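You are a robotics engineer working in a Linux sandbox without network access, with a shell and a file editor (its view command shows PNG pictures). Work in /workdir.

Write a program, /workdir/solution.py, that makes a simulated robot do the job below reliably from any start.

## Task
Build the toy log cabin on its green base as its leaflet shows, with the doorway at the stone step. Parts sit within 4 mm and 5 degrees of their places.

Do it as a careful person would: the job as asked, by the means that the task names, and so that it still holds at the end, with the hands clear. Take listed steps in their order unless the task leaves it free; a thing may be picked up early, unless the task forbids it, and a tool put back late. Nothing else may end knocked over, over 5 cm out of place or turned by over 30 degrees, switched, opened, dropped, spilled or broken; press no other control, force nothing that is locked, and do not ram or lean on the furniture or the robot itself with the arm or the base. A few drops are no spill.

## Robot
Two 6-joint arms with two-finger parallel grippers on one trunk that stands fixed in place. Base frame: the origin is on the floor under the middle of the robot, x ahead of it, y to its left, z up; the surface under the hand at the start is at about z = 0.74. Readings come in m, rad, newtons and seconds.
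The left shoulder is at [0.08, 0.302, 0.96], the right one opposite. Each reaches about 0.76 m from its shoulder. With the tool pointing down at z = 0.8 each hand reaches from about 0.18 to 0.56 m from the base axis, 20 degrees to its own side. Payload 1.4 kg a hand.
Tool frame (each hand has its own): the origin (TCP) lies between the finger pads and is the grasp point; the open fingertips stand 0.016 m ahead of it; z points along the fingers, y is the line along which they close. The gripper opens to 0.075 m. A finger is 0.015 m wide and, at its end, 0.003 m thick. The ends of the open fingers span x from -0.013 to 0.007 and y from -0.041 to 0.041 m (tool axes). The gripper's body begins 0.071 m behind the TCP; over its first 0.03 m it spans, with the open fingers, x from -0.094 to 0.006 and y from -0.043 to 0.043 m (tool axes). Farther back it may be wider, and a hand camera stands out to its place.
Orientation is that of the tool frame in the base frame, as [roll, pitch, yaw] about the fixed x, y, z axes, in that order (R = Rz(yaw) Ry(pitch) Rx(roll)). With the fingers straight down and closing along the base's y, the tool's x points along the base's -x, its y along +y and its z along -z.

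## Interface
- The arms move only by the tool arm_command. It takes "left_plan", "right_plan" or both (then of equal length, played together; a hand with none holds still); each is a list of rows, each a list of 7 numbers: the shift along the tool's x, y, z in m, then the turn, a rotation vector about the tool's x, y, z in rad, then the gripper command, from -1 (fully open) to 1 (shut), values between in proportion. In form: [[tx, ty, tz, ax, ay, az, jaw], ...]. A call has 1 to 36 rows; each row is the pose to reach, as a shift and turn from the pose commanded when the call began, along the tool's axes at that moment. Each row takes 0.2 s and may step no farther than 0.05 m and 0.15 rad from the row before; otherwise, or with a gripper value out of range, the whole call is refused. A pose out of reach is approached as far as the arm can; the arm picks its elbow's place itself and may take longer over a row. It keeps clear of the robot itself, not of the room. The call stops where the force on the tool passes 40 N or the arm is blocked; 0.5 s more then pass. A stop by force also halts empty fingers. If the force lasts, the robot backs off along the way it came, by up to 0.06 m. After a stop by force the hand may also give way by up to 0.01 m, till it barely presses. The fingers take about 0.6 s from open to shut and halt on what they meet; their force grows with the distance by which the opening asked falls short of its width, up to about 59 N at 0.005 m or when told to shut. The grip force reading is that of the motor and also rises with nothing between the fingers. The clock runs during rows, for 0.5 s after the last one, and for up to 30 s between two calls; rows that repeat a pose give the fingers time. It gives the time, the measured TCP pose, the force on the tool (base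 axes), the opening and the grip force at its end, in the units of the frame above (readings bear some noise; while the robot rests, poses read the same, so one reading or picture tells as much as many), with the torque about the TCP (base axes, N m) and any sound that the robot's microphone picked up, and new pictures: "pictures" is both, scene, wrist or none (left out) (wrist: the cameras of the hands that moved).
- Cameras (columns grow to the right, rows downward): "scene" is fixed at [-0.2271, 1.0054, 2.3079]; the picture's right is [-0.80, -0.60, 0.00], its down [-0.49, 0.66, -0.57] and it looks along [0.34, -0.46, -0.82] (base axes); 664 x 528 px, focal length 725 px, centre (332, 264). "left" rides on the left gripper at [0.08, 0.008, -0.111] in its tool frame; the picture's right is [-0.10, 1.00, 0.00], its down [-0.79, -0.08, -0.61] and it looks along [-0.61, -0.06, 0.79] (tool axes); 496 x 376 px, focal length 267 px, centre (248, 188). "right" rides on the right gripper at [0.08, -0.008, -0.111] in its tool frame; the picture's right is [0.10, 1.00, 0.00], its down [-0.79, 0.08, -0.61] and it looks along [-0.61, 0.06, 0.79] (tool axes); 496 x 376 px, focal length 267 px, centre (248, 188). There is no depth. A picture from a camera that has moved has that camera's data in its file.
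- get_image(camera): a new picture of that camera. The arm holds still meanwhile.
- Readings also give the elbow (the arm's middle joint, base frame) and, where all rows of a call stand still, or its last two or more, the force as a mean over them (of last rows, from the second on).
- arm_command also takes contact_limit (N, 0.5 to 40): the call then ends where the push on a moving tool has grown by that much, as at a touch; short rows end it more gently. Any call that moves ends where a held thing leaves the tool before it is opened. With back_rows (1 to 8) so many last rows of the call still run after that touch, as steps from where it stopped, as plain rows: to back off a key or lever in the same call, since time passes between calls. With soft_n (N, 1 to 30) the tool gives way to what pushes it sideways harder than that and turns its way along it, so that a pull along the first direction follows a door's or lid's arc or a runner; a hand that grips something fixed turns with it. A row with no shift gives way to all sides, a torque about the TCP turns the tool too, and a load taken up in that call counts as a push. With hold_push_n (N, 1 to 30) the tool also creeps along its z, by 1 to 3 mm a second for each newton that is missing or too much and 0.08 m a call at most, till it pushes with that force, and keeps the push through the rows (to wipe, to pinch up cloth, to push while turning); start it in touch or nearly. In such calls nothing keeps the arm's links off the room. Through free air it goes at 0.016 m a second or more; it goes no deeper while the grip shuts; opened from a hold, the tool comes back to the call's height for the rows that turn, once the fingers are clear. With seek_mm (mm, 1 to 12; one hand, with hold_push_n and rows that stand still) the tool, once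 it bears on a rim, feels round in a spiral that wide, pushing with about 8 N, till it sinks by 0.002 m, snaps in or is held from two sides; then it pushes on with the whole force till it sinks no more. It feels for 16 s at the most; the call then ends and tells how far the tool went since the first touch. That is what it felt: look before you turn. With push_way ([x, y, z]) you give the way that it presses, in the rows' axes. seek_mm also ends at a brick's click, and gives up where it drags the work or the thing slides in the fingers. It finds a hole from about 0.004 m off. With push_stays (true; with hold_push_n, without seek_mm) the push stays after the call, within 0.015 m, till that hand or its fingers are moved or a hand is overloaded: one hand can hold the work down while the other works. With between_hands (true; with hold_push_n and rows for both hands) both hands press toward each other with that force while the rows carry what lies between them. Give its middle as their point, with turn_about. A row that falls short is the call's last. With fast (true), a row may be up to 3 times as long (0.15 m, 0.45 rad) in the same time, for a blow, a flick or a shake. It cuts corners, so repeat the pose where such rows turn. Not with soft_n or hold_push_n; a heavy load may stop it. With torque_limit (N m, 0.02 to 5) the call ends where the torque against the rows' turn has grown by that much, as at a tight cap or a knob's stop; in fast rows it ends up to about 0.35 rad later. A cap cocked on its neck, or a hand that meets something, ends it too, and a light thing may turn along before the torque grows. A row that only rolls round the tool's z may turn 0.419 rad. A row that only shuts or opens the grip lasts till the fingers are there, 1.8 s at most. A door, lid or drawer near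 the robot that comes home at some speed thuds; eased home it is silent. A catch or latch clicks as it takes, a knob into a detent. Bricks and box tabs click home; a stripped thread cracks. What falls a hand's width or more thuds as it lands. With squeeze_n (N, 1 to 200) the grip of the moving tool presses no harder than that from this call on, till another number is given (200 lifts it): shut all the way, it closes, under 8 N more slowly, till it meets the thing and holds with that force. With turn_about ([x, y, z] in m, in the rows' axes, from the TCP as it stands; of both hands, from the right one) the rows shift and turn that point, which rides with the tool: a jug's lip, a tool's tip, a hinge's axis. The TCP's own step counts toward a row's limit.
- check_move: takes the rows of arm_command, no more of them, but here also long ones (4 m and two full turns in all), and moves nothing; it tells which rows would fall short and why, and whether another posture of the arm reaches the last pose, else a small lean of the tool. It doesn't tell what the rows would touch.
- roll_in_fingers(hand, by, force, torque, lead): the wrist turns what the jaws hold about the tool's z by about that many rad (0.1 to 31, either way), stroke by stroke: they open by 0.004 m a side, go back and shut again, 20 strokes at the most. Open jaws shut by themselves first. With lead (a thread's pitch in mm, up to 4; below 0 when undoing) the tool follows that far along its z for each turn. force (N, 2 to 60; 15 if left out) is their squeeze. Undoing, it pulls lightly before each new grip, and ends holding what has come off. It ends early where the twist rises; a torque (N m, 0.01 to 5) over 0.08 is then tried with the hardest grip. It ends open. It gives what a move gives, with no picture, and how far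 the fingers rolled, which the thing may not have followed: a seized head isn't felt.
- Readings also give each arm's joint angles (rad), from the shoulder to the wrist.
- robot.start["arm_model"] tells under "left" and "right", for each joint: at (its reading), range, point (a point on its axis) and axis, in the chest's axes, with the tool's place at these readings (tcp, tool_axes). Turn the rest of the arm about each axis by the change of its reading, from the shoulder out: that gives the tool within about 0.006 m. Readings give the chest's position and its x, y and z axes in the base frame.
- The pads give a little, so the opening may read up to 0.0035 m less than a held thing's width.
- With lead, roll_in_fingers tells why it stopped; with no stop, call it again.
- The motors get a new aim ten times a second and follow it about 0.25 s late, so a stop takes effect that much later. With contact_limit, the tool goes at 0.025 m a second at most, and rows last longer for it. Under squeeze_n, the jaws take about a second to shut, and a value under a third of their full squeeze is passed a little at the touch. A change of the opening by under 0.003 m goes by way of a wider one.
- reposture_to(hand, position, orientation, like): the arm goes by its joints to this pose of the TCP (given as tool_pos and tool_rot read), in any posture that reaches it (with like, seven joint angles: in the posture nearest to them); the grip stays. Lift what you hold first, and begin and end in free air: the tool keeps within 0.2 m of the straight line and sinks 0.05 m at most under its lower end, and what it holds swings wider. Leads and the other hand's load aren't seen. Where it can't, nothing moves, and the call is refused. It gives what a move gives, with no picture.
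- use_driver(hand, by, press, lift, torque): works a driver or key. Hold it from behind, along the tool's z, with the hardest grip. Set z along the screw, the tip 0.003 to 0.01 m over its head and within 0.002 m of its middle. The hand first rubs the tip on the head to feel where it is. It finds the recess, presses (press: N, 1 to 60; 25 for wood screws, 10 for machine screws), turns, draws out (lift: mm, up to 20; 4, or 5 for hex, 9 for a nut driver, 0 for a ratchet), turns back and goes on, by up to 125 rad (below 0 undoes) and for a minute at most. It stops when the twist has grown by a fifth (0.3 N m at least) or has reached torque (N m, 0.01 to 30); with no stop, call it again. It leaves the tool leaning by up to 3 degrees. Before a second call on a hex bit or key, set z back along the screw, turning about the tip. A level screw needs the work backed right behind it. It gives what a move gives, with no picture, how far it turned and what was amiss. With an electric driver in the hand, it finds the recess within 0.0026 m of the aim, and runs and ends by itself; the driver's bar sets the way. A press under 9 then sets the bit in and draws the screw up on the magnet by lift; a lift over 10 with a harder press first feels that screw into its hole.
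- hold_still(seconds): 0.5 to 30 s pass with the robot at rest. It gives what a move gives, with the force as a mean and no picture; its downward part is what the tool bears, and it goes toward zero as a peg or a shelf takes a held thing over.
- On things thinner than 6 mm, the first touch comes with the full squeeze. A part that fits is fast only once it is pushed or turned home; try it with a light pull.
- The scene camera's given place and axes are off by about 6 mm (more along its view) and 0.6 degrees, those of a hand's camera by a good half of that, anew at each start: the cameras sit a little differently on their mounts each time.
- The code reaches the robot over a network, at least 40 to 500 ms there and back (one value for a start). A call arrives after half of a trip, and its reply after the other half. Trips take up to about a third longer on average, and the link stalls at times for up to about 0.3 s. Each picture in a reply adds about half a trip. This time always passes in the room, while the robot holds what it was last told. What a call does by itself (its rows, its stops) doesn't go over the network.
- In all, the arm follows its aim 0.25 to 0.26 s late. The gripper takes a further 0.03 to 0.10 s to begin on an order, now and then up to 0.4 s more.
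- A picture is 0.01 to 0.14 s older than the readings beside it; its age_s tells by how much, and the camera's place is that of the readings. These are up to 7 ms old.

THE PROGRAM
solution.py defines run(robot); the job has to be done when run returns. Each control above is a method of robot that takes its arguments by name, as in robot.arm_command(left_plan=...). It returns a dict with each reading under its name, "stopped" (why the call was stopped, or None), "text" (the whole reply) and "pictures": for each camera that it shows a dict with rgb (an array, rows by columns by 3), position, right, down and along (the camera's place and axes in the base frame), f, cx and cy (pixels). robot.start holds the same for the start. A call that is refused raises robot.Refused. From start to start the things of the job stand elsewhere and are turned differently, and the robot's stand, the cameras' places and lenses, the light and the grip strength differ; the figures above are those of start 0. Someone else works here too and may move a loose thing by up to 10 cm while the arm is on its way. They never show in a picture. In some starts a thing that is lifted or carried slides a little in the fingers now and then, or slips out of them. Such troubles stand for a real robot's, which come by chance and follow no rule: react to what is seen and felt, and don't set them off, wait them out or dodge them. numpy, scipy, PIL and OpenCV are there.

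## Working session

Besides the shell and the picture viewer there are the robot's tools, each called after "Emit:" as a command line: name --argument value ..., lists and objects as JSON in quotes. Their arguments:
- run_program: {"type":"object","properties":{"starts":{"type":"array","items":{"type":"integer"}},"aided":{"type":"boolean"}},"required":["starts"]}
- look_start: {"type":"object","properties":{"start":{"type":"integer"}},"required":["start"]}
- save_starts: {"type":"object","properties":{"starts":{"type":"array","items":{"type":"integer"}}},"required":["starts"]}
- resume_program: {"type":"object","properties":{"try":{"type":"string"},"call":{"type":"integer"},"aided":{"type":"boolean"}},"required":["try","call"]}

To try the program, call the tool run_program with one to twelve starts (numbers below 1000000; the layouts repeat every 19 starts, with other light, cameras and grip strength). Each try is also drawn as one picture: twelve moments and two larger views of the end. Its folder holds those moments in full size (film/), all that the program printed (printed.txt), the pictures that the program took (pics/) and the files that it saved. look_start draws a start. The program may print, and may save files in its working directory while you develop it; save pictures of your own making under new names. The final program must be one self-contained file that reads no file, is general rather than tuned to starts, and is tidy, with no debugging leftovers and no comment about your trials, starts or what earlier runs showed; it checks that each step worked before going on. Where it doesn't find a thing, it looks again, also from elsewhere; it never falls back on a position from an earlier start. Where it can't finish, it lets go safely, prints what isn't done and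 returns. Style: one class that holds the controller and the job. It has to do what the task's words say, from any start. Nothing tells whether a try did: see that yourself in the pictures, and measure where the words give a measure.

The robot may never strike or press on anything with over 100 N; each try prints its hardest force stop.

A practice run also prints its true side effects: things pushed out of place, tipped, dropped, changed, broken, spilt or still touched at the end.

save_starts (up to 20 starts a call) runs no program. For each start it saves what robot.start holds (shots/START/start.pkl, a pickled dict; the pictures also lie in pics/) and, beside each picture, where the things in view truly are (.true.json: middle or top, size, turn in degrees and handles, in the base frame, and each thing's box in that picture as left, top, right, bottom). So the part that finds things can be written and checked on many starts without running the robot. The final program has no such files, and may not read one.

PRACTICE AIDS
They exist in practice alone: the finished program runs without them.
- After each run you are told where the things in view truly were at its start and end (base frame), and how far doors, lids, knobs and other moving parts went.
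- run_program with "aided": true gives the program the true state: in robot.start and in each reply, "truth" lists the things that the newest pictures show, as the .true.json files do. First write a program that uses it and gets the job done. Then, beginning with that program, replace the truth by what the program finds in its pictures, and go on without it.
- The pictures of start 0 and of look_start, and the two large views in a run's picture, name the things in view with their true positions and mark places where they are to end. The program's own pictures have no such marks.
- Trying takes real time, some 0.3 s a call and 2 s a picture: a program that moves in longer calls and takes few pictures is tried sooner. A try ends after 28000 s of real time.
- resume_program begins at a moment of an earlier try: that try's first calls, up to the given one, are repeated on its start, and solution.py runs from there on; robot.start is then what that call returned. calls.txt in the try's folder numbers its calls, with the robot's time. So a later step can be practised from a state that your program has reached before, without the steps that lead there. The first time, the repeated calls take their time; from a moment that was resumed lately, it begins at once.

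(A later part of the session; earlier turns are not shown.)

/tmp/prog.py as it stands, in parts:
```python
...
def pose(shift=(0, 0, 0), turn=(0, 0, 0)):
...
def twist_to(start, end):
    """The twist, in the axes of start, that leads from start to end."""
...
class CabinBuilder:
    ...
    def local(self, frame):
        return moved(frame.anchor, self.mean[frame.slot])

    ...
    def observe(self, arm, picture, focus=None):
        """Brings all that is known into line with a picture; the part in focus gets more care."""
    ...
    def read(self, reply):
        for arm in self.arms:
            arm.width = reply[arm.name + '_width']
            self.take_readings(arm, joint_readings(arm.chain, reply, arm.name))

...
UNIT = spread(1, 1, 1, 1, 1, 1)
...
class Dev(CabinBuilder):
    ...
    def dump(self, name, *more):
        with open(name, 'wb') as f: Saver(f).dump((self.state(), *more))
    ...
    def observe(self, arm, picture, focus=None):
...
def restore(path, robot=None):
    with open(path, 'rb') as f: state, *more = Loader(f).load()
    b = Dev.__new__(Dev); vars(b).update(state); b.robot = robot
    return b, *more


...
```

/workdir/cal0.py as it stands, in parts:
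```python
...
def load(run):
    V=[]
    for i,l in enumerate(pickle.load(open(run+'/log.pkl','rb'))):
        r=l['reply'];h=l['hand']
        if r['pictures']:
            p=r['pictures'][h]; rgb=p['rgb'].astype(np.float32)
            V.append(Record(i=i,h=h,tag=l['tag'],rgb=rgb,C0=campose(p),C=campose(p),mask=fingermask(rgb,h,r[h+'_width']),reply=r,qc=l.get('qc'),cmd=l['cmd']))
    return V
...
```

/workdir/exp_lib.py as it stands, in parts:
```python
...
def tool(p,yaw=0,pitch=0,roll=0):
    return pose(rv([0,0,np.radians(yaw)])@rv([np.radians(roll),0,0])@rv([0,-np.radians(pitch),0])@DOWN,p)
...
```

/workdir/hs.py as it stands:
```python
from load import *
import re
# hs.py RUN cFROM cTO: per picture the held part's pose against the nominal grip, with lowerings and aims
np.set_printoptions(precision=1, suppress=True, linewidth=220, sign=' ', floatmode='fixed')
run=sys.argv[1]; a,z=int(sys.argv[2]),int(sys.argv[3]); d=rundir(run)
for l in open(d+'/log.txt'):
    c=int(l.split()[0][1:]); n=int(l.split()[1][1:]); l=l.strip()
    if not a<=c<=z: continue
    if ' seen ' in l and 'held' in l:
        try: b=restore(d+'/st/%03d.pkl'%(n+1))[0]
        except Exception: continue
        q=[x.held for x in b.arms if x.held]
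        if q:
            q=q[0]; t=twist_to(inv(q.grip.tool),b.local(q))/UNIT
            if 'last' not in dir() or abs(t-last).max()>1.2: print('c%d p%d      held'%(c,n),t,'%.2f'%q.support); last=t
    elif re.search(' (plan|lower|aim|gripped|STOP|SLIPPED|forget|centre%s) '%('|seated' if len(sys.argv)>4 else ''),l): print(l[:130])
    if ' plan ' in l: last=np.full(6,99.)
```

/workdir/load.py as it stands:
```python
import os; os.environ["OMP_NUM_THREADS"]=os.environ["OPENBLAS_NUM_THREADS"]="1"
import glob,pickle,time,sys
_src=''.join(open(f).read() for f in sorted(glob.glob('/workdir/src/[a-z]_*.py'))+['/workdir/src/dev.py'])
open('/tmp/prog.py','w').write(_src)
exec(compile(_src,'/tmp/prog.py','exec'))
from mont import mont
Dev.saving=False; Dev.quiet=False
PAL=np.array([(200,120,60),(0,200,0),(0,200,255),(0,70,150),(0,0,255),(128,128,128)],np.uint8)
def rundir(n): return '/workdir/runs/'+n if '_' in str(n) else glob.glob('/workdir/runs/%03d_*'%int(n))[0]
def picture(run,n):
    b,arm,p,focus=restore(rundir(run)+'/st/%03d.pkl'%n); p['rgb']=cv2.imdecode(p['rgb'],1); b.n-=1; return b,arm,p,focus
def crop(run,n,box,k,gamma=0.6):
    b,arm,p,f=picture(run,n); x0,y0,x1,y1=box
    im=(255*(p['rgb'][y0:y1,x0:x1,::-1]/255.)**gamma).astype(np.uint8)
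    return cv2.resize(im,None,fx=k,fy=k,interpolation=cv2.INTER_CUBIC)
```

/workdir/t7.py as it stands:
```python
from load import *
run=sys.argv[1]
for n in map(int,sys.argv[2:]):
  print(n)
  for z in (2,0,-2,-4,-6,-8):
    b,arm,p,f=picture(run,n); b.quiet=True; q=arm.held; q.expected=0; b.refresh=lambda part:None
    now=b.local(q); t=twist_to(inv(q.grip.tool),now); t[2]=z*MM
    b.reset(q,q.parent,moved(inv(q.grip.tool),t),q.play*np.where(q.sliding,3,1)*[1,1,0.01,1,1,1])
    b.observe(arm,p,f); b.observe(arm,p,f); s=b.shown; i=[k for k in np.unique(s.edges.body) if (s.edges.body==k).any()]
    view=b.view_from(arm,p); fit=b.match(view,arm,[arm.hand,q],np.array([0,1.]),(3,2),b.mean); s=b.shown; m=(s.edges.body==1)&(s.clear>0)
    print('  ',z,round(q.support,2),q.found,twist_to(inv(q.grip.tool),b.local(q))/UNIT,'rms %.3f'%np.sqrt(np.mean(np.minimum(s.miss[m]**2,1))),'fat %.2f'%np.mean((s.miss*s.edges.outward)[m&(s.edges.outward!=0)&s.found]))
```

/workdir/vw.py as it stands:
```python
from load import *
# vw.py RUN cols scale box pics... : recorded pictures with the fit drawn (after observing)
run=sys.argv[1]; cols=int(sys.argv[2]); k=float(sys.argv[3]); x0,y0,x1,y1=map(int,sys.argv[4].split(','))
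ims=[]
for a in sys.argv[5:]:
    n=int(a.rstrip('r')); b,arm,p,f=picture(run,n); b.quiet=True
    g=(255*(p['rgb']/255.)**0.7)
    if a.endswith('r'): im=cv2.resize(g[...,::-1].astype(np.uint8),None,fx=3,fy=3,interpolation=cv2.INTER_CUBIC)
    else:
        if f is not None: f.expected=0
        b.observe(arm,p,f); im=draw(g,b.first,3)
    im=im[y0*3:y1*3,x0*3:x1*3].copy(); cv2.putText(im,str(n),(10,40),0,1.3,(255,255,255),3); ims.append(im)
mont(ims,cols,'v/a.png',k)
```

```bash
cd /workdir && cat > sl2.py <<'EOF'
from load import *
import re
np.set_printoptions(precision=1, suppress=True, linewidth=220, sign=' ', floatmode='fixed')
# per carry: held pose against the nominal grip and support at lift and after travel, and lowerings needed
rows=[]
for d in sorted(glob.glob('runs/017_*')+glob.glob('runs/018_*')):
    if d.endswith('017_start2'): continue
    L=open(d+'/log.txt').read().split('\n'); idx=[i for i,l in enumerate(L) if ' plan ' in l]+[len(L)-1]
    for i,j in zip(idx,idx[1:]):
        g=[l for l in L[i:j] if ' gripped ' in l]
        if not g: continue
        n=int(g[0].split()[1][1:])
        try: S=[restore(d+'/st/%03d.pkl'%k) for k in (n+1,n+2,n+3)]
        except Exception: continue
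        if not all(s[1].held for s in S): continue
        h=S[0][1].held; c=pose(h.grip.tool[:3,3]+h.grip.tool[:3,2]*.008)
        P=[twist_to(inv(h.grip.tool)@c,s[0].local(s[1].held)@c)/UNIT for s in S]
        rows.append(dict(run=d[5:],n=n,kind=h.kind,label=h.grip.label,P=P,sup=[s[1].held.support for s in S[1:]],seat='seat' in L[i],aims=sum(' aim ' in l for l in L[i:j]),calls=int(L[j].split()[0][1:])-int(L[i].split()[0][1:])))
pickle.dump(rows,open('sl2.pkl','wb'))
EOF
python3 sl2.py; cat > sl3.py <<'EOF'
import pickle,numpy as np
np.set_printoptions(precision=1, suppress=True, linewidth=220, sign=' ', floatmode='fixed')
R=pickle.load(open('sl2.pkl','rb')); print(len(R))
for k in sorted({r['kind'] for r in R}):
    Q=[r for r in R if r['kind']==k]; a=np.array([r['P'][1]-r['P'][0] for r in Q]); b=np.array([r['P'][2]-r['P'][1] for r in Q]); s=np.array([r['sup'] for r in Q])
    print(k,len(Q),'lift med',np.median(a,0),'mad',1.5*np.median(abs(a-np.median(a,0)),0),'| trav mad',1.5*np.median(abs(b),0),'| sup pct5,25,50',(np.percentile(s,[5,25,50],0).T*100).astype(int).tolist(),'aims',np.bincount([r['aims'] for r in Q if r['seat']]))
print()
for r in R:
    a,b=r['P'][1]-r['P'][0],r['P'][2]-r['P'][1]
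    if r['aims']>=2 and r['kind'] not in('ridge beam',) or abs(b[:3]).max()>1.2 or abs(b[3:]).max()>1.8 or min(r['sup'])<0.5 or abs(a[2])>2.5 and r['kind']!='roof panel':
        print(r['run'].replace('start',''),'p%d'%r['n'],r['kind'][:5],r['label'][:4],'seat' if r['seat'] else 'spot',a,b,'%.2f %.2f'%tuple(r['sup']),'aims',r['aims'],'c',r['calls'])
EOF
python3 sl3.py
```

```text
Traceback (most recent call last):
  File "/workdir/sl2.py", line 18, in <module>
    rows.append(dict(run=d[5:],n=n,kind=h.kind,label=h.grip.label,P=P,sup=[s[1].held.support for s in S[1:]],seat='seat' in L[i],aims=sum(' aim ' in l for l in L[i:j]),calls=int(L[j].split()[0][1:])-int(L[i].split()[0][1:])))
                                                                                                                                                                                  ~~~~~~~~~~~~^^^
IndexError: list index out of range
Traceback (most recent call last):
  File "/workdir/sl3.py", line 3, in <module>
    R=pickle.load(open('sl2.pkl','rb')); print(len(R))
                  ~~~~^^^^^^^^^^^^^^^^
FileNotFoundError: [Errno 2] No such file or directory: 'sl2.pkl'
```

```bash
cd /workdir && sed -i "s/L=open(d+'\/log.txt').read().split('\\\\n'); idx/L=open(d+'\/log.txt').read().split('\\\\n')[:-1]; idx/" sl2.py && python3 sl2.py && python3 sl3.py
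```

```text
460
chimney 28 lift med [ 0.0 -0.1 -0.1  0.0  0.1  0.1] mad [ 0.3  0.2  0.2  0.2  0.3  0.1] | trav mad [ 0.3  0.2  0.2  0.2  0.3  0.1] | sup pct5,25,50 [[6, 76, 92], [32, 68, 81]] aims [ 20   3   0   0   0   0   0   0   0   1]
gable 53 lift med [-0.1 -0.0  0.2  0.0  0.0 -0.0] mad [ 0.9  0.1  0.5  0.2  0.2  0.2] | trav mad [ 0.1  0.2  0.2  0.2  0.2  0.2] | sup pct5,25,50 [[44, 76, 84], [32, 63, 72]] aims [ 42   1   2   2   0   0   0   0   1   2]
long log 96 lift med [-0.0 -0.1  0.1 -0.0  0.0  0.0] mad [ 0.5  0.1  0.3  0.1  0.2  0.2] | trav mad [ 0.1  0.1  0.1  0.2  0.1  0.1] | sup pct5,25,50 [[81, 87, 91], [68, 84, 89]] aims [ 88   6   0   0   0   0   0   0   0   0   0   0   0   0   0   0   0   0   0   0   0   0   0   0   0   0   0   1]
medium log 92 lift med [-0.1  0.0  0.1 -0.0 -0.0 -0.1] mad [ 0.7  0.1  0.3  0.2  0.2  0.2] | trav mad [ 0.1  0.1  0.1  0.1  0.1  0.1] | sup pct5,25,50 [[62, 90, 93], [62, 84, 90]] aims [ 83   7   2]
ridge beam 35 lift med [-0.0 -0.1  0.1  0.1  0.1  0.0] mad [ 0.5  0.2  0.3  0.3  0.4  0.3] | trav mad [ 0.2  0.2  0.2  0.2  0.2  0.1] | sup pct5,25,50 [[53, 72, 84], [42, 65, 79]] aims [ 7  8  3  2  1  4  1  0  0  5]
roof panel 61 lift med [ 0.0 -0.0 -0.0  0.1 -0.0 -0.0] mad [ 0.1  0.6  0.6  0.2  0.2  0.1] | trav mad [ 0.0  0.2  0.1  0.2  0.1  0.1] | sup pct5,25,50 [[60, 73, 81], [48, 61, 75]] aims [ 25  12   6   4   2   0   0   0   0   1]
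short log 95 lift med [ 0.0 -0.0  0.0  0.2 -0.0 -0.0] mad [ 0.1  0.5  0.2  0.7  0.1  0.1] | trav mad [ 0.1  0.2  0.2  0.4  0.1  0.1] | sup pct5,25,50 [[82, 93, 97], [81, 91, 95]] aims [ 84   7   1]

017_14 p16 short (0, 0, 90, 10) seat [-0.0  0.3 -0.1 -0.4 -0.1 -0.1] [ 0.0  2.4 -1.1  0.8  0.1  0.3] 0.97 1.00 aims 0 c 16
017_14 p57 short (20, 0, 0, 20) seat [ 0.9 -0.2 -0.4  0.1 -0.3 -0.1] [ 0.0  0.0 -0.4  2.3 -0.5 -0.4] 0.82 0.90 aims 0 c 15
017_14 p145 ridge (-14, 0, 0, 20) seat [ 1.0 -0.3  0.3  0.3  0.7 -0.1] [ 0.9  0.2  2.2  0.2 -0.7  0.3] 0.45 0.38 aims 1 c 51
017_14 p161 roof  (0, 0, 90, 10) seat [-0.0  0.2 -0.0  0.2 -0.2 -0.1] [-0.0  0.6 -1.8 -1.3  0.1 -0.0] 0.88 0.55 aims 0 c 20
017_14 p170 roof  (0, 0, 90, 45) spot [-0.1 -1.0  0.6  0.3 -0.7 -0.1] [-0.0  0.4 -0.0 -0.0  0.3 -0.0] 0.50 0.37 aims 0 c 14
017_14 p176 roof  (0, 0, 90, 0) seat [ 0.1  0.3  0.0 -0.1  0.5 -0.1] [ 0.0 -1.3 -3.9 -0.8 -0.5  0.1] 0.97 0.80 aims 0 c 22
017_15 p123 gable (-14, 0, 0, 20) seat [ 0.1  0.0  0.4 -0.0 -0.4 -0.0] [ 0.0  0.2  0.2 -0.2  0.3  0.1] 0.36 0.55 aims 0 c 24
017_16 p22 short (-20, 0, 0, 30) seat [-6.7  0.8  0.8 -3.1  0.2 -0.3] [ 1.6  0.1  0.5 -2.5 -0.6  0.4] 1.00 0.91 aims 0 c 28
017_16 p43 short (0, 0, 90, 20) seat [-0.0 -0.8  0.4  0.9  0.0  0.1] [ 0.1  1.8 -1.1 -0.0 -0.2 -0.2] 0.88 0.99 aims 1 c 29
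017_16 p167 gable (-14, 0, 0, 10) seat [-0.4 -0.0  0.4 -0.1 -0.0 -0.4] [ 0.2  0.5 -2.2 -0.6 -1.4 -0.2] 0.97 0.80 aims 0 c 37
017_16 p177 ridge (-14, 0, 0, 30) seat [-0.5 -0.1  2.0 -0.5 -0.1 -0.3] [ 0.6  0.1 -0.1  0.6  0.4  0.0] 0.68 0.47 aims 1 c 72
017_16 p217 roof  (0, 0, 90, 0) seat [-0.0  0.8 -0.4 -0.1  0.1  0.1] [ 0.0  0.2 -2.5 -2.0 -0.2 -0.2] 0.93 0.76 aims 0 c 17
017_17 p40 mediu (-3, 0, 0, 10) seat [ 0.1 -0.0 -0.2 -0.0 -0.2  0.2] [ 0.1 -0.1  0.0  0.2  0.2 -0.0] 0.50 0.93 aims 0 c 15
017_17 p147 roof  (0, 0, 90, 10) seat [ 0.0  0.8 -0.2  0.1  0.0  0.0] [ 0.0 -0.1  0.1  0.1  0.0 -0.1] 0.94 0.84 aims 3 c 47
017_18 p139 ridge (-14, 0, 0, 50) spot [-0.1 -0.2 -0.1  0.2 -0.2 -0.1] [-0.7  0.2 -0.0  0.0  0.1  0.1] 0.59 0.48 aims 0 c 15
017_18 p166 roof  (0, 0, 90, 45) seat [ 0.1 -0.1 -1.1  0.3 -0.2 -0.1] [ 0.1  0.0  0.0 -0.3  0.0  0.1] 0.67 0.43 aims 1 c 30
017_28 p74 mediu (-18, 0, 0, 10) seat [ 0.5 -0.1 -0.2 -0.0 -0.1 -0.2] [ 0.2  0.1  0.0  0.1  0.0  0.1] 0.41 0.88 aims 0 c 12
017_29 p192 roof  (0, 0, 90, 30) seat [-0.0  0.8 -0.3  0.4  0.2  0.0] [ 0.0 -0.2 -0.1  0.6  0.0 -0.2] 0.87 0.70 aims 3 c 48
017_29 p223 chimn (0, 0, 0, -10) seat [ 0.0 -0.2 -4.6 -0.1 -2.6  0.6] [-1.1 -0.1  2.8  0.3  1.1 -0.6] 0.80 0.82 aims 0 c 27
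017_30 p108 gable (-14, 0, 0, 20) seat [-0.9 -0.1  0.1  0.1 -0.6  0.2] [ 0.5  0.1 -0.3 -0.0  0.2 -0.2] 0.22 0.13 aims 3 c 98
017_30 p142 gable (-14, 0, 0, 20) seat [-0.7  0.2 -0.1 -0.0  0.1 -0.4] [ 0.1 -0.0 -0.1  0.1 -0.2  0.0] 0.41 0.33 aims 0 c 14
017_30 p148 gable (-14, 0, 0, 30) seat [ 0.3 -0.1  0.2  0.3 -0.6 -0.2] [ 0.6  0.5 -0.3 -0.6  0.6 -0.3] 0.91 0.30 aims 3 c 70
017_30 p172 gable (-14, 0, 0, 10) seat [-0.9  0.2  0.9 -0.4  0.0 -0.1] [ 0.0 -0.0  0.0  0.1  0.0  0.1] 0.91 0.94 aims 2 c 34
017_30 p188 gable (-14, 0, 0, 30) seat [ 4.8  0.0 -2.6  0.0 -3.8  0.1] [-0.7  0.0  0.6 -0.1  0.2  0.1] 0.79 0.66 aims 0 c 19
017_30 p196 ridge (-14, 0, 0, 30) seat [ 1.6  0.1 -3.6 -0.2 -1.6 -0.1] [ 0.7 -0.3  0.4 -0.0  0.7  0.2] 0.88 0.92 aims 6 c 136
017_30 p259 roof  (-38, 0, 90, 40) seat [ 0.1  0.8 -1.4  0.0  0.3  0.0] [-0.1  0.1 -0.1  0.1 -0.3  0.0] 0.67 0.48 aims 1 c 35
017_30 p277 chimn (0, 0, 0, 59) spot [ 0.0 -0.7  0.8  0.6  0.0  0.0] [ 0.8 -7.6 -2.0 -1.9  0.5 -0.2] 0.07 0.41 aims 0 c 17
017_32 p127 mediu (-18, 0, 0, 10) seat [-1.3  0.0  0.5  0.1 -0.5 -0.2] [-0.1  0.0 -0.3  0.1  0.3  0.1] 0.44 0.90 aims 1 c 28
017_32 p192 roof  (0, 0, 90, 40) seat [ 0.1  0.8 -0.5  0.1  0.0  0.0] [-0.0 -0.2 -0.0  0.1 -0.1 -0.1] 0.77 0.58 aims 2 c 55
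017_32 p208 roof  (0, 0, 90, 50) seat [ 0.1 -0.5 -0.1  0.0  0.2 -0.2] [ 0.0  0.1 -0.1 -0.1 -0.1  0.0] 0.64 0.51 aims 4 c 72
017_46 p51 mediu (-3, 0, 0, -10) seat [-0.3  0.1 -0.1  0.0  0.1  0.1] [-1.3  0.2 -0.1  0.1 -0.8 -0.2] 0.96 0.72 aims 0 c 20
017_46 p59 mediu (-3, 0, 0, -10) seat [-1.6 -0.0  4.2 -0.9 -1.1 -0.3] [-0.4 -0.0  0.4  0.8  0.1 -0.1] 0.59 0.61 aims 1 c 25
017_46 p91 short (0, 0, 90, 0) seat [ 0.0  0.1  0.1 -0.7  0.1 -0.0] [-0.0 -1.2 -0.5  1.2 -0.1 -0.0] 1.00 0.94 aims 1 c 26
017_46 p110 mediu (-3, 0, 0, -10) seat [-3.6 -0.1 -0.3 -0.1 -1.3  0.0] [ 2.7 -0.4 -2.0  2.9  1.0 -0.1] 0.90 0.77 aims 0 c 19
017_46 p172 roof  (0, -15, 90, 10) seat [ 0.1  0.1  0.4  0.2  0.0 -0.1] [ 0.0  0.0  0.2  0.2  0.1  0.0] 0.94 0.85 aims 2 c 33
017_7 p123 ridge (-30, 0, 0, 40) seat [ 0.7 -0.1  0.7  0.0  1.1 -0.0] [ 0.9 -0.1  0.6  0.3 -0.5 -0.2] 0.56 0.46 aims 2 c 45
018_38 p111 gable (-14, 0, 0, -20) seat [-0.1 -0.1 -0.1  0.1 -0.1 -0.3] [-0.5 -0.1 -1.3 -0.2  1.1 -0.1] 0.97 0.78 aims 8 c 140
018_38 p361 chimn (0, 0, 0, 40) seat [ 0.0  0.0  0.0  0.0  0.0  0.0] [ 3.3 -0.6 15.4 -0.8 -1.1  0.7] 0.00 0.56 aims 0 c 25
018_39 p158 roof  (0, -26, 90, 50) seat [ 0.1 -0.1 -3.3  0.5 -0.2 -0.0] [ 0.3  0.6 -0.6 -3.7  1.3  0.1] 0.78 0.49 aims 0 c 24
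018_39 p170 chimn (0, 0, 0, 59) spot [ 0.6 -0.1  0.8 -0.0  0.4  0.0] [-0.0 -0.0  0.1 -0.1 -0.0  0.0] 0.12 0.29 aims 0 c 15
018_40 p39 mediu (-18, 0, 0, 20) seat [-1.5  0.1 -0.3 -0.0 -0.2  0.1] [-1.4  0.0  1.4 -1.9  0.8 -0.0] 0.78 0.78 aims 0 c 27
018_40 p109 gable (-14, 0, 0, 30) seat [ 0.0  0.3 -0.7 -0.1  0.9  0.2] [-1.5 -0.4  1.5  0.0  0.1 -0.2] 0.86 0.81 aims 0 c 21
018_40 p118 gable (-14, 0, 0, 20) seat [-3.1 -0.7 -0.5  0.8 -5.4 -0.1] [-0.4  0.1 -0.4  0.1  0.7  0.0] 0.47 0.45 aims 0 c 19
018_41 p37 short (0, 0, 90, 20) seat [ 0.1 -0.6  0.2  0.6 -0.1 -0.1] [ 0.0  1.4 -0.9 -0.4 -0.0 -0.0] 1.00 0.97 aims 0 c 18
018_41 p99 long  (-12, 0, 0, -20) seat [ 0.5  0.2 -0.4  0.1 -0.5  0.1] [ 0.0 -0.1  0.1 -0.1 -0.0 -0.1] 0.96 0.98 aims 27 c 341
018_42 p38 short (0, 0, 90, 0) spot [-0.0 -0.1  0.1 -0.5  0.1  0.1] [ 0.1  1.4 -0.6  1.5 -0.1 -0.0] 0.93 1.00 aims 0 c 13
018_42 p63 mediu (-3, 0, 0, 10) seat [ 0.9  0.1  0.8  0.3 -0.1  0.1] [-0.4 -0.4  0.4  5.4 -2.0  0.2] 0.98 0.98 aims 2 c 86
018_42 p82 mediu (-3, 0, 0, 20) seat [-0.0  0.2  0.5 -0.0 -0.2 -0.2] [-0.7 -0.1  0.4  1.6 -2.6  0.2] 0.95 0.90 aims 0 c 20
018_42 p124 mediu (-3, 0, 0, 20) seat [-0.1  0.1 -0.1  0.4 -0.3  0.1] [ 0.0  0.0  0.0 -0.2 -0.0 -0.0] 0.96 0.41 aims 0 c 15
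018_42 p161 gable (-14, 0, 0, 20) seat [ 0.6 -0.1 -0.0  0.2 -0.2  0.1] [ 0.0  0.3 -0.4 -0.1  0.4 -0.3] 0.78 0.28 aims 9 c 161
018_42 p285 roof  (0, -15, 90, 55) seat [ 0.1  0.3 -1.7  0.1 -0.1  0.1] [-0.0 -0.2  0.0  0.5 -0.1 -0.1] 0.74 0.79 aims 2 c 48
018_42 p327 chimn (0, 0, 0, 30) seat [ 0.7  0.0  0.3 -0.1  0.5  0.1] [ 0.0 -0.0  0.1  0.1  0.0 -0.1] 0.80 0.43 aims 0 c 36
018_43 p70 short (0, 0, 90, 10) seat [-0.1  0.8 -0.1 -0.1  0.2  0.2] [ 0.2  0.6  1.3  3.5  0.2 -0.1] 0.83 0.92 aims 0 c 24
018_43 p155 chimn (0, 0, 0, 10) seat [-0.1  0.7 -1.9  1.8 -0.6  0.2] [ 0.1 -1.0 -1.2  1.9 -0.5 -0.1] 0.94 0.78 aims 0 c 45
018_44 p70 mediu (-3, 0, 0, 20) seat [-0.5  0.2 -0.3 -0.2 -0.3 -0.2] [-0.1  0.0  0.1  0.1  0.1  0.0] 0.92 0.93 aims 2 c 41
018_44 p94 short (0, 0, 90, 20) seat [-0.0  0.5 -0.4  1.2  0.0  0.1] [ 0.0  0.1 -0.0  0.2 -0.0 -0.0] 1.00 0.99 aims 2 c 77
018_44 p179 ridge (-74, 0, 0, 45) spot [ 0.2 -0.3 -4.3  0.3 -0.8  0.2] [ 0.5  0.1 -0.5 -0.1 -0.1 -0.0] 0.84 0.83 aims 0 c 19
018_44 p208 roof  (0, 0, 90, 40) seat [ 0.0  1.1 -1.7  0.6 -0.4 -0.1] [-0.0 -0.1 -0.1  0.2  0.1  0.0] 0.77 0.61 aims 2 c 39
018_44 p227 chimn (0, 0, 0, 30) seat [-0.2 -1.4  0.8  1.5  0.1  0.1] [ 0.0  0.2  0.1  0.3 -0.1  0.0] 1.00 0.93 aims 9 c 220
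018_44 p320 roof  (0, 0, 90, 0) seat [-0.1  1.2  0.7  0.6  0.5 -0.1] [-0.0 -0.1  0.0  0.1 -0.1  0.1] 0.76 0.55 aims 3 c 78
018_44 p346 roof  (0, 0, 90, 55) seat [ 0.1  2.8  1.8 -0.2 -0.1 -0.0] [ 0.0 -0.1 -0.0  0.1  0.1 -0.1] 0.69 0.78 aims 9 c 214
018_44 p396 roof  (0, -15, 90, 50) seat [ 0.1  0.1 -1.5  0.0 -0.0  0.0] [ 0.0 -0.5  0.1  2.3 -0.3 -0.2] 0.70 0.84 aims 3 c 86
018_49 p22 short (0, 0, 90, 10) seat [ 0.0  0.4 -0.1 -0.4 -0.1 -0.1] [-0.1  1.5 -0.7  0.3 -0.0 -0.0] 0.97 0.93 aims 0 c 17
018_49 p65 short (0, 0, 90, 20) seat [-0.1 -0.8  0.4  1.1 -0.4 -0.3] [ 0.0  2.1 -1.4 -1.0  0.2  0.2] 0.98 0.93 aims 0 c 18
018_49 p106 long  (-12, 0, 0, 10) seat [-1.1 -0.1  0.2  0.1  0.1  0.1] [-0.0  0.2 -0.2 -0.0 -0.2  0.0] 0.89 0.49 aims 0 c 21
018_49 p116 gable (-14, 0, 0, 20) seat [-0.6 -0.0  0.2 -0.0  0.0  0.1] [-7.1  0.3 -0.8  0.1 -1.1 -0.6] 0.85 0.45 aims 9 c 245
018_49 p188 gable (-14, 0, 0, 20) seat [-0.4  0.2 -0.3 -0.1  0.0 -0.3] [-0.1  0.2  0.0 -0.3  0.0  0.1] 0.85 0.80 aims 2 c 50
018_49 p206 gable (-14, 0, 0, 30) seat [ 0.1 -0.0 -5.8 -0.1 -4.0  0.0] [-0.0 -0.0 -0.1 -0.1  0.3 -0.3] 0.93 0.85 aims 0 c 22
018_49 p215 ridge (-14, 0, 0, 30) seat [ 2.5  0.0 -2.8  0.6  0.2 -0.0] [-0.7 -0.3 -0.1  0.1  0.4  0.2] 0.84 0.37 aims 9 c 184
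018_49 p291 roof  (0, 0, 90, 50) seat [-0.1 -0.7  0.0  0.2 -0.1  0.0] [-0.0  0.3  0.0 -0.0 -0.0  0.0] 0.61 0.42 aims 0 c 20
018_49 p298 roof  (-38, 0, 90, 40) seat [ 0.0  0.8  0.7  0.0 -0.2  0.2] [ 0.0  0.1 -0.1 -0.0  0.1 -0.1] 0.72 0.76 aims 2 c 36
018_49 p317 chimn (0, 0, 0, 59) spot [ 0.0  0.0  0.0  0.0  0.0  0.0] [ 0.2 -0.1 -0.3 -0.2  0.1 -0.1] 0.06 0.08 aims 0 c 17
018_49 p326 chimn (0, 0, 0, 20) seat [-0.4 -0.1 -0.5 -0.3  1.3  0.2] [-2.4  0.2 -1.4  0.3 -1.9  0.0] 0.79 0.70 aims 1 c 37
018_50 p112 gable (-14, 0, 0, 20) seat [ 0.3 -0.1  1.7  0.2 -0.2 -0.4] [ 0.1  0.2 -0.4 -0.1  0.3  0.1] 0.50 0.59 aims 0 c 20
018_52 p194 ridge (-14, 0, 0, 30) seat [-0.2 -0.3  0.0  0.2  0.2 -0.0] [-0.1 -0.1  0.1 -0.1  0.0 -0.0] 0.48 0.45 aims 0 c 26
018_52 p204 roof  (0, 0, 90, 10) seat [-0.0  0.2  0.0  0.2 -0.5  0.1] [ 0.1 -0.1  0.2  0.3  0.3 -0.1] 0.81 0.63 aims 4 c 71
018_52 p233 roof  (0, 0, 90, 0) seat [ 0.1 -0.2  0.0 -0.2  0.3  0.0] [ 0.0  0.1 -0.0  0.1 -0.1  0.1] 0.96 0.62 aims 2 c 46
018_52 p249 chimn (0, 0, 0, 0) seat [ 0.3 -0.2 -0.1 -0.2  1.1  0.3] [-2.3  0.2 -0.3  0.1 -1.8 -0.2] 0.96 0.77 aims 0 c 30
```

```bash
cd /workdir && python3 vw.py 018_start42 3 0.42 100,0,400,260 162r 163r 163 && cp v/a.png v/b.png && python3 vw.py 018_start49 3 0.42 100,0,400,260 117r 118r 118 && cp v/a.png v/c.png && python3 vw.py 018_start38 3 0.42 100,0,400,260 112r 113r 113 && python3 -c "
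import cv2,numpy as np
cv2.imwrite('v/a.png',np.vstack([cv2.imread('v/%s.png'%k) for k in 'bca']))"
```

```text
(no output)
```

View /workdir/v/a.png

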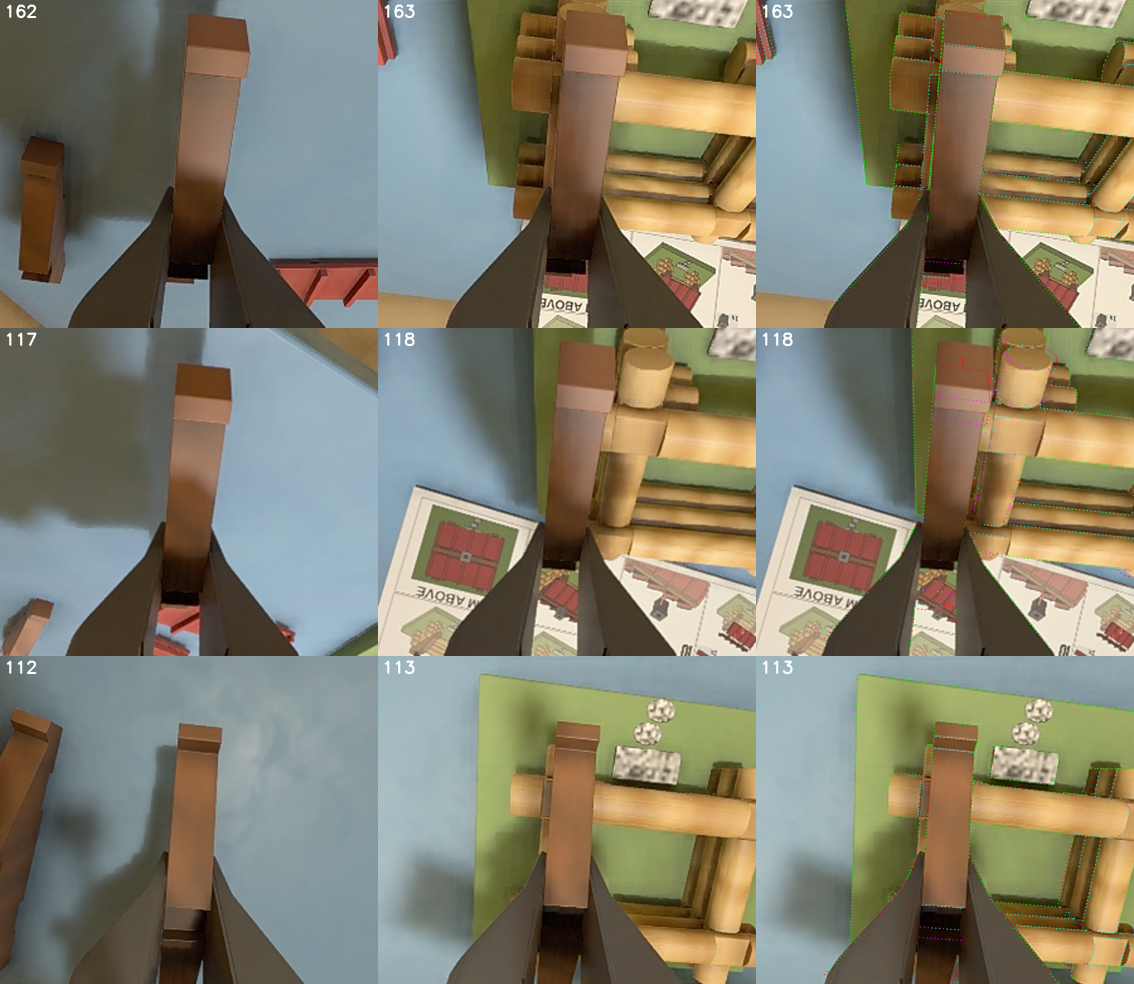

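```bash
cd /workdir && cat > t8.py <<'EOF'
from load import *
np.set_printoptions(precision=1, suppress=True, linewidth=220, sign=' ', floatmode='fixed')
for r,n in [a.split(':') for a in sys.argv[1:]]:
    b,arm,p,f=picture(r,int(n)); t=time.process_time(); q=arm.held
    print(r,n,q.kind,'before',twist_to(inv(q.grip.tool),b.local(q))/UNIT,q.expected)
    b.observe(arm,p,f)
    print(r,n,q.kind,'%.1fs'%(time.process_time()-t),round(q.support,2),twist_to(inv(q.grip.tool),b.local(q))/UNIT)
EOF
python3 t8.py 018_start42:163 018_start49:118 018_start38:113 | cut -c1-200; python3 hs.py 018_start42 409 570;python3 hs.py 018_start38 230 370; python3 hs.py 018_start41 198 330
```

```text
018_start42 163 gable before [-0.6 -0.0 -0.1  0.2  0.6  0.1] 0.7
c0 p163 fit han:0.71 bas:0.65 lon:0.44 med:0.1 lon:0.92 med:0.98 med:0.76 med:0.98 gab:0.28 roo:1.0 lon:0.99 sho:0.93 sho:0.93/0.12 rid:0.95 sho:0.9 sho:1.0 lon:0.94 roo:0.92
c0 p163 refit gable 0.48 145.0 226.0 [  2.0  -0.1 -11.2   1.2  -9.1   0.2]
c0 p163 refit gable 0.35 207.0 226.0 [ 0.9  0.1 -1.1  0.3 -1.4 -0.1]
c0 p163 refit gable 0.35 214.0 226.0 [ 1.0  0.1 -0.8  0.2 -1.3 -0.0]
c0 p163 refit gable 0.46 192.0 226.0 [ 0.8 -0.0 -2.5  0.4 -2.1  0.0]
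c0 p163 refit gable 0.15 125.0 226.0 [ 2.5 -0.2 -9.1  1.1 -3.9  0.2]
c0 p163 refit gable 0.25 123.0 226.0 [  1.0  -0.1 -14.9  -0.1  -1.1  -0.1]
c0 p163 refit gable 0.18 128.0 226.0 [  0.4  -0.2 -19.5   0.2   0.2  -0.2]
c0 p163 refit gable 0.29 156.0 226.0 [-1.0  0.2  1.6  0.2  1.7 -0.2]
c0 p163 refit gable 0.14 189.0 226.0 [ 3.1  0.2 -1.1 -0.0 -2.0 -0.0]
c0 p163 refit gable 0.13 167.0 226.0 [ 0.2  0.3  4.7 -0.7 -0.3 -0.1]
c0 p163 refit gable 0.08 91.0 226.0 [-12.4   0.2   0.1  -0.4   0.4  -0.2]
c0 p163 refit gable 0.15 156.0 226.0 [12.3  0.2 -2.3 -0.7  1.0 -0.0]
c0 p163 seen right 15.6s [-0.3  1.9 -0.9 -0.1 -0.0 -0.2] held [ 0.5  0.3 -0.4  0.1  0.2 -0.2]
018_start42 163 gable 15.6s 0.28 [-0.8  0.3 -0.4  0.1  1.0 -0.2]
018_start49 118 gable before [-0.5 -0.0 -0.5 -0.0 -0.3  0.1] 0.7
c0 p118 fit han:0.65 bas:0.57 med:0.75 gab:0.06 roo:0.92 roo:1.0 med:0.95 med:0.22 med:0.51 lon:0.1 lon:0.49 sho:0.37 lon:0.27 sho:0.9 lon:0.68 sho:0.91/0.08 sho:0.62 rid:0.74
c0 p118 refit gable 0.45 107.0 71.0 [-7.4  0.1 -0.3  0.2 -0.7 -0.0]
c0 p118 refit gable 0.06 74.0 107.0 [-0.8 -0.1 -1.0 -0.0 -1.5 -0.1]
c0 p118 refit gable 0.07 74.0 107.0 [ 1.1 -0.1 -0.2  0.0 -0.1 -0.1]
c0 p118 refit gable 0.41 114.0 107.0 [-0.3  0.0 -4.3  0.1 -1.0 -0.1]
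c0 p118 refit gable 0.07 86.0 107.0 [-2.0  0.1 -8.9  0.1 -0.8 -0.0]
c0 p118 refit gable 0.32 87.0 107.0 [ -2.9   0.2 -13.6   0.1   1.6   0.0]
c0 p118 refit gable 0.35 93.0 107.0 [ -2.2   0.2 -16.6  -0.0   2.6   0.1]
c0 p118 refit gable 0.09 95.0 107.0 [-6.5  0.0 -0.3  0.2 -0.3 -0.1]
c0 p118 refit gable 0.2 92.0 107.0 [ 6.0  0.1 -2.2  0.1 -1.0  0.0]
c0 p118 refit gable 0.07 64.0 107.0 [ 1.1 -0.1  4.1 -0.1 -3.1 -0.1]
c0 p118 refit gable 0.45 91.0 107.0 [-13.0  -0.1  -1.3  -0.1  -2.6  -0.1]
c0 p118 refit gable 0.09 66.0 107.0 [13.2  0.0 -0.2  0.1  0.7 -0.0]
c0 p118 seen right 13.7s [ 0.0 -5.6 -0.2  0.8  0.0  0.1] held [ 0.6  0.1 -1.2  0.2 -1.2 -0.0]
018_start49 118 gable 13.7s 0.45 [-6.9  0.2 -1.1  0.1 -1.4 -0.5]
018_start38 113 gable before [ 1.0 -0.1 -1.5  0.1 -0.1 -0.3] 0.7
c0 p113 fit han:0.45 bas:0.74 med:0.6 med:0.2 lon:1.0/0.08 med:1.0 lon:0.99 sho:0.55 sho:0.4 sho:0.1 lon:0.96 lon:0.99 gab:0.38 med:0.67 sho:0.35
c0 p113 refit gable 0.52 112.0 119.0 [-0.6  0.0 -4.7 -0.0 -2.8 -0.4]
c0 p113 refit gable 0.77 134.0 119.0 [-0.6 -0.3 -2.2 -0.2  1.5 -0.2]
c0 p113 refit gable 0.78 136.0 134.0 [-0.4 -0.3 -1.4 -0.2  1.1 -0.3]
c0 p113 seen right 4.5s [-1.6  0.3 -0.7 -0.2  0.0 -0.3] held [-0.1 -0.4 -3.1 -0.1  1.0 -0.5]
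018_start38 113 gable 4.5s 0.78 [-0.1 -0.4 -3.1 -0.1  1.0 -0.5]
c409 p159 plan gable right 0.3 [0.377, -0.465] (-14, 0, 0, 20, 0, 0) seat 12
c415 p161 gripped 17.4 of 17.8
c416 p162      held [-0.6 -0.0 -0.1  0.2  0.6  0.1] 0.78
c424 p165 lower [-0.447, -0.308] [-1.5 -0.5  3.6  1.1 -0.5  0.5] 0.33
c424 p165 aim 0 [-0.447, -0.308] [0.75, 0.25]
c435 p169 lower [-0.281, 0.2] [-2.2 -0.1  4.2  1.  -0.9 -0.3] 0.33
c435 p169 aim 0 [0.469, 0.45] [1.5, -0.25]
c459 p174 lower [0.189, 0.271] [-3.2 -0.2  4.3  0.7 -1.2 -0.1] 0.33
c459 p174 aim 0 [1.689, 0.021] [-1.5, 0.0]
c484 p179 lower [-0.291, -0.256] [-3.  -0.6  7.4  0.7 -0.8 -0.3] 0.32
c484 p179 aim 0 [-1.791, -0.256] [-1.0, 0.75]
c504 p184 lower [0.012, 0.044] [-0.6 -0.1  4.8  1.1 -2.  -0. ] 0.33
c504 p184 aim 0 [-0.988, 0.794] [1.0, -1.0]
c512 p187 lower [-0.685, 0.733] [-3.1  0.3  6.9 -0.1  0.3  0.3] 0.33
c512 p187 aim 0 [0.315, -0.267] [1.75, 0.75]
c521 p190 lower [-0.348, -0.332] [-1.2 -0.6  4.1  0.  -1.1  0.4] 0.34
c521 p190 aim 0 [1.402, 0.418] [-1.0, -1.5]
c538 p195 lower [0.212, 0.175] [ 0.4  0.2  4.1 -0.5 -0.9 -0. ] 0.32
c538 p195 aim 0 [-0.788, -1.325] [1.75, -1.25]
c561 p200 lower [0.192, 0.175] [-0.8  0.1  5.1 -0.3 -1.6  0. ] 0.36
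c561 p200 aim 0 [1.942, -1.075] [-1.75, 1.0]
c563 p202      held [ 1.4 -0.6 -6.8 -0.3 -3.2  0.3] 0.64
c567 p204 lower [-0.212, 0.204] [-0.   0.9  1.   1.1  0.5  0.2] 0.71
c570 p206 plan gable right 2.3 [0.391, -0.119] (-14, 0, 0, 20, 0, 0) seat 12
c230 p110 plan gable right 1.7 [0.346, -0.296] (-14, 0, 0, -20, 0, 0) seat 12
c234 p111 gripped 17.5 of 17.8
c235 p112      held [ 1.0 -0.1 -1.5  0.1 -0.1 -0.3] 0.97
c237 p113      held [-0.1 -0.4 -3.1 -0.1  1.0 -0.5] 0.78
c246 p115 lower [-0.789, 0.463] [-0.5  0.4  4.9  0.5  0.2 -0. ] 0.76
c246 p115 aim 0 [-0.789, 0.463] [0.5, -0.25]
c258 p119 lower [0.39, 0.01] [ 0.1 -0.6  4.8  0.1 -0.4  0.3] 0.8
c258 p119 aim 0 [0.89, -0.24] [-0.25, -0.25]
c273 p123 lower [-0.234, -0.596] [-1.2 -4.   9.9 -0.8 -0.4 -0.1] 0.8
c273 p123 aim 0 [-0.484, -0.846] [0.5, 0.75]
c284 p127 lower [0.25, 0.442] [-0.   0.3  3.2  1.  -0.9  0.1] 0.76
c284 p127 aim 0 [0.75, 1.192] [-1.0, -0.25]
c294 p130      held [ 0.6 -0.1 -2.9  0.0 -0.3 -0.2] 0.80
c306 p132 lower [0.529, 0.538] [-0.3 -2.1  5.8 -0.2 -0.6  0.1] 0.93
c306 p132 aim 0 [-0.471, 0.288] [1.0, -1.0]
c317 p136 lower [-0.307, -0.485] [-1.6 -3.5  9.4 -0.2 -0.2 -0.1] 0.92
c317 p136 aim 0 [0.693, -1.485] [-1.75, -0.25]
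c326 p139 lower [-0.172, 0.301] [-0.9 -0.9  6.5  1.6 -0.5 -0.1] 0.83
c326 p139 aim 0 [-1.922, 0.051] [1.75, 0.5]
c346 p143 lower [0.415, -0.741] [-0.5 -2.3  6.1  1.8 -0.5 -0.1] 0.89
c346 p143 aim 0 [2.165, -0.241] [0.25, 1.75]
c364 p148 lower [-0.27, -0.532] [-0.7 -1.6  1.9  2.8 -0.1 -0.2] 0.75
c364 p148 centre [ 2.1 -0.2 -0.  -0.   0.   0.2]
c366 p149 centre [ 0.3  1.  -0.  -0.   0.  -0. ]
c368 p150 centre [ 0.2  0.3 -0.  -0.   0.   0. ]
c370 p151 plan gable right 0.0 [0.328, -0.394] (-14, 0, 0, 0, 0, 0) seat 13
c198 p98 plan long log left 0.9 [0.4, 0.227] (-12, 0, 0, -20, 0, 0) seat 10
c202 p99 gripped 19.7 of 21.0
c203 p100 forget chimney
c203 p100      held [-1.0  0.2 -0.1 -0.6 -0.3  0.1] 0.96
c212 p102      held [-0.9  0.0 -0.3 -0.7 -1.8 -0.1] 0.95
c218 p104      held [-1.0  0.1 -0.2 -0.7 -3.3 -0.2] 0.94
c222 p105 lower [-0.747, -0.826] [-1.1 -2.   6.9  0.8 -2.2 -0.5] 0.91
c222 p105 aim 0 [-0.747, -0.826] [0.25, 0.25]
c223 p106      held [-1.1 -0.0 -0.1 -0.6 -4.9 -0.2] 0.97
c230 p108 lower [-0.674, -0.086] [-0.7 -0.9  5.4  3.  -0.5 -0.3] 0.93
c230 p108 aim 0 [-0.424, 0.164] [0.75, 0.25]
c231 p109      held [-1.1 -0.1 -0.1 -0.6 -6.2 -0.2] 0.96
c248 p112 lower [0.547, -0.524] [ 0.1 -1.2  5.3  3.6 -0.5 -0. ] 0.92
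c248 p112 aim 0 [1.297, -0.274] [0.25, 1.0]
c249 p113      held [-1.2 -0.1 -0.1 -0.6 -7.4 -0.2] 0.99
c267 p116 lower [-0.554, -0.354] [-0.9 -1.   5.2  3.6 -0.4 -0.3] 0.93
c267 p116 aim 0 [-0.304, 0.646] [0.75, 0.75]
c284 p121 lower [0.201, -0.01] [-0.1 -0.4  5.2  3.9 -0.8 -0.1] 0.98
c284 p121 aim 0 [0.951, 0.74] [0.25, -1.5]
c294 p124      held [-1.3 -0.0 -0.1 -0.6 -8.6 -0.1] 0.91
c294 p124 lower [-0.781, 0.157] [-1.  -0.4  4.9  3.1 -0.4 -0.2] 0.91
c294 p124 aim 0 [-0.531, -1.343] [-1.25, 1.25]
c308 p128 lower [-0.116, -0.143] [-0.2 -0.8  5.1  4.5 -0.4 -0.1] 1.0
c308 p128 aim 0 [-1.366, 1.107] [1.25, -1.0]
```

```bash
cd /workdir && python3 t7.py 018_start42 162 163 165 202; python3 vw.py 018_start42 3 0.75 200,0,340,260 162 163 202
```

```text
162
   2 0.33 249.0 [ 0.1  0.   2.  -0.1  1.   0.2] rms 0.390 fat -0.03
   0 0.78 255.0 [-0.5 -0.  -0.   0.2  0.5  0.1] rms 0.323 fat 0.11
   -2 0.61 189.0 [-0.9 -0.1 -2.   0.6 -0.3  0.1] rms 0.442 fat 0.13
   -4 0.42 164.0 [-1.5 -0.1 -4.   0.9 -0.6 -0. ] rms 0.452 fat 0.33
   -6 0.31 153.0 [-2.1 -0.1 -6.   1.1 -1.2 -0.1] rms 0.585 fat 0.46
   -8 0.48 151.0 [-2.6 -0.2 -8.   1.2 -1.8 -0.3] rms 0.691 fat 0.52
163
   2 0.52 205.0 [ 0.1  0.4  2.  -0.1  2.8 -0.2] rms 0.799 fat 0.26
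   0 0.32 231.0 [ 0.6  0.4 -0.   0.1 -0.  -0.1] rms 0.835 fat 0.43
   -2 0.43 222.0 [ 0.2  0.3 -2.   0.4 -0.7 -0.2] rms 0.821 fat 0.45
   -4 0.45 171.0 [-0.5  0.2 -4.   0.6 -1.2 -0.2] rms 0.820 fat 0.73
   -6 0.31 159.0 [-0.8  0.1 -6.   0.8 -2.  -0.2] rms 0.739 fat 0.50
   -8 0.64 165.0 [-1.1  0.1 -8.   1.  -2.7 -0.2] rms 0.752 fat 0.54
165
   2 0.3 114.0 [ 1.5  0.2  2.  -0.1 -0.2  0.5] rms 0.868 fat 0.81
   0 0.33 196.0 [ 0.8 -0.1 -0.   0.  -0.5  0.6] rms 0.887 fat -0.10
   -2 0.51 193.0 [ 0.2 -0.1 -2.   0.2 -0.9  0.3] rms 0.828 fat -0.12
   -4 0.51 161.0 [-0.7 -0.2 -4.   0.5 -1.   0.2] rms 0.820 fat 0.04
   -6 0.53 132.0 [-1.2 -0.1 -6.   0.6 -1.6 -0.1] rms 0.780 fat 0.37
   -8 0.21 107.0 [ 1.2 -0.1 -8.   0.2 -2.8  0.6] rms 0.921 fat -0.54
202
   2 0.28 107.0 [ 1.4 -0.3  2.  -0.6  3.7  0.2] rms 0.581 fat -0.37
   0 0.29 201.0 [ 1.2 -0.3 -0.  -0.7  2.4  0.2] rms 0.533 fat -0.30
   -2 0.28 226.0 [ 1.2 -0.4 -2.  -0.7  0.8  0.2] rms 0.398 fat -0.21
   -4 0.27 213.0 [ 1.  -0.4 -4.  -0.5 -0.4  0.2] rms 0.369 fat -0.13
   -6 0.29 229.0 [ 0.5 -0.5 -6.  -0.2 -0.9  0.2] rms 0.354 fat -0.01
   -8 0.36 240.0 [ 1.  -0.5 -8.  -0.1 -3.4  0.2] rms 0.332 fat 0.01
```

View /workdir/v/a.png

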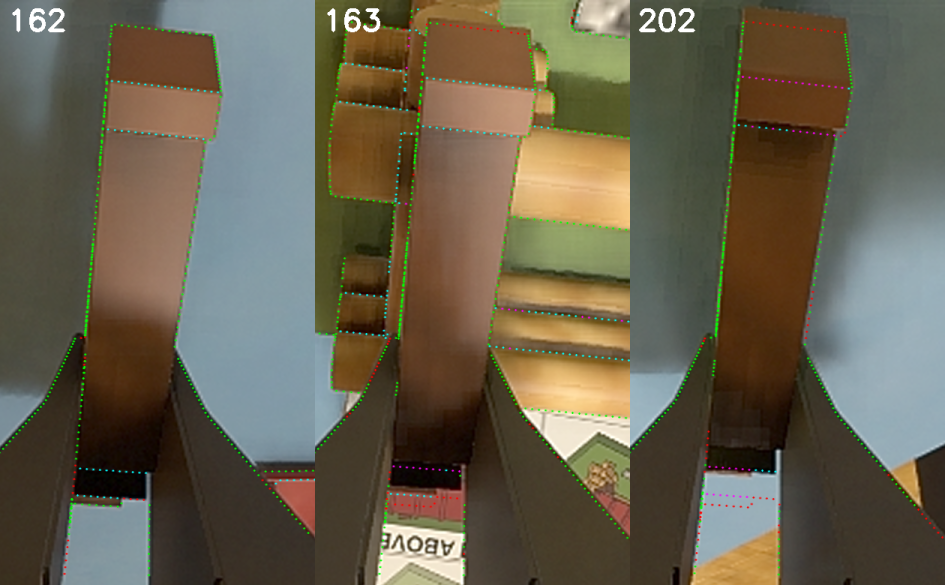

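```bash
cd /workdir && cat > bl.py <<'EOF'
import glob,re
for d in sorted(glob.glob('runs/017_*')+glob.glob('runs/018_*')):
    if d.endswith('017_start2'): continue
    L=open(d+'/log.txt').read().split('\n')[:-1]; out=[]
    for i,l in enumerate(L):
        if ' plan ' in l: k=l.split()[3]+('' if 'seat' in l else '-spot')
        if ' aim ' in l and ' lower ' not in L[i-1]: out.append(l.split()[0]+k)
    print(d[5:],' '.join(out))
EOF
python3 bl.py; python3 hs.py 018_start49 255 500 | head -40; python3 hs.py 018_start49 919 950; python3 hs.py 018_start50 289 300
```

```text
017_start14 
017_start15 
017_start16 
017_start17 
017_start18 
017_start28 
017_start29 
017_start30 c375gable
017_start32 
017_start46 
017_start7 
018_start38 
018_start39 
018_start40 
018_start41 
018_start42 c21long c722ridge
018_start43 
018_start44 c590chimney c639chimney c685chimney c734chimney c759chimney
018_start48 
018_start49 c285gable c310gable c335gable c360gable c385gable c410gable c435gable c460gable c485gable
018_start50 c384ridge c522ridge c586ridge
018_start52 
018_start54 
c255 p115 plan gable right 0.5 [0.345, -0.343] (-14, 0, 0, 20, 0, 0) seat 12
c259 p116 gripped 17.5 of 17.8
c260 p117      held [-0.5 -0.0 -0.5 -0.0 -0.3  0.1] 0.85
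c261 p118      held [-6.9  0.2 -1.1  0.1 -1.4 -0.5] 0.45
c285 p121      held [-7.6 -0.1 -0.6  0.4 -0.1 -0.6] 0.47
c285 p121 aim 0 [2.98, -30.385] [0.0, 0.0]
c310 p125 aim 0 [5.422, -30.19] [0.0, 0.0]
c335 p129 aim 0 [5.223, -30.672] [0.0, 0.0]
c360 p133 aim 0 [6.357, -29.841] [0.0, 0.0]
c377 p136      held [-6.3 -0.2 -0.3  0.5 -0.8 -0.6] 0.43
c385 p137 aim 0 [5.6, -30.759] [0.0, 0.0]
c410 p141 aim 0 [4.976, -30.339] [0.0, 0.0]
c435 p145 aim 0 [5.906, -30.389] [0.0, 0.0]
c460 p149 aim 0 [5.78, -30.544] [0.0, 0.0]
c485 p153 aim 0 [5.605, -29.951] [0.0, 0.0]
c487 p155      held [ -3.1   0.0 -17.7  -0.1   4.3   0.1] 0.99
c495 p158 lower [2.275, -1.038] [ 1.  -0.9 -1.4 -0.2 -0.8 -0.3] 0.99
c500 p162 plan long log left 0.0 [0.466, 0.062] (-12, 0, 0, 10, 0, 0) seat 11
c919 p312 plan chimney left 16.2 [0.742, 0.491] (0, 0, 0, 59, 0, 30) [0.55, 0.44]
c924 p313 gripped 34.7 of 26.0
c926 p314 plan chimney left 18.2 [0.742, 0.491] (0, 0, 0, 59, 0, 30) [0.55, 0.44]
c929 p315 gripped 34.5 of 26.0
c931 p316 plan chimney left 18.0 [0.742, 0.491] (0, 0, 0, 59, 0, 30) [0.55, 0.44]
c936 p317 gripped 26.5 of 26.0
c937 p318      held [ 0.0  1.5 -2.4 -0.0  0.0  0.0] 0.06
c945 p322      held [  0.2   0.5 -11.5  -0.8   0.0  -0.1] 0.36
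c946 p323 lower [4.799, 0.878] [ 7.1 16.1  0.3  8.9 -0.6 -1.5] 0.42
c948 p324 plan chimney left 0.3 [0.549, 0.455] (0, 0, 0, 20, 0, 0) seat 17
c289 p131 plan ridge beam left 11.7 [0.723, 0.467] (0, 0, 90, 55, 0, 15) [0.55, 0.4]
c295 p133 gripped 0.0 of 6.5
c297 p134 forget ridge beam
c298 p135 plan ridge beam left 11.7 [0.723, 0.465] (0, 0, 90, 55, 0, 15) [0.55, 0.4]
```

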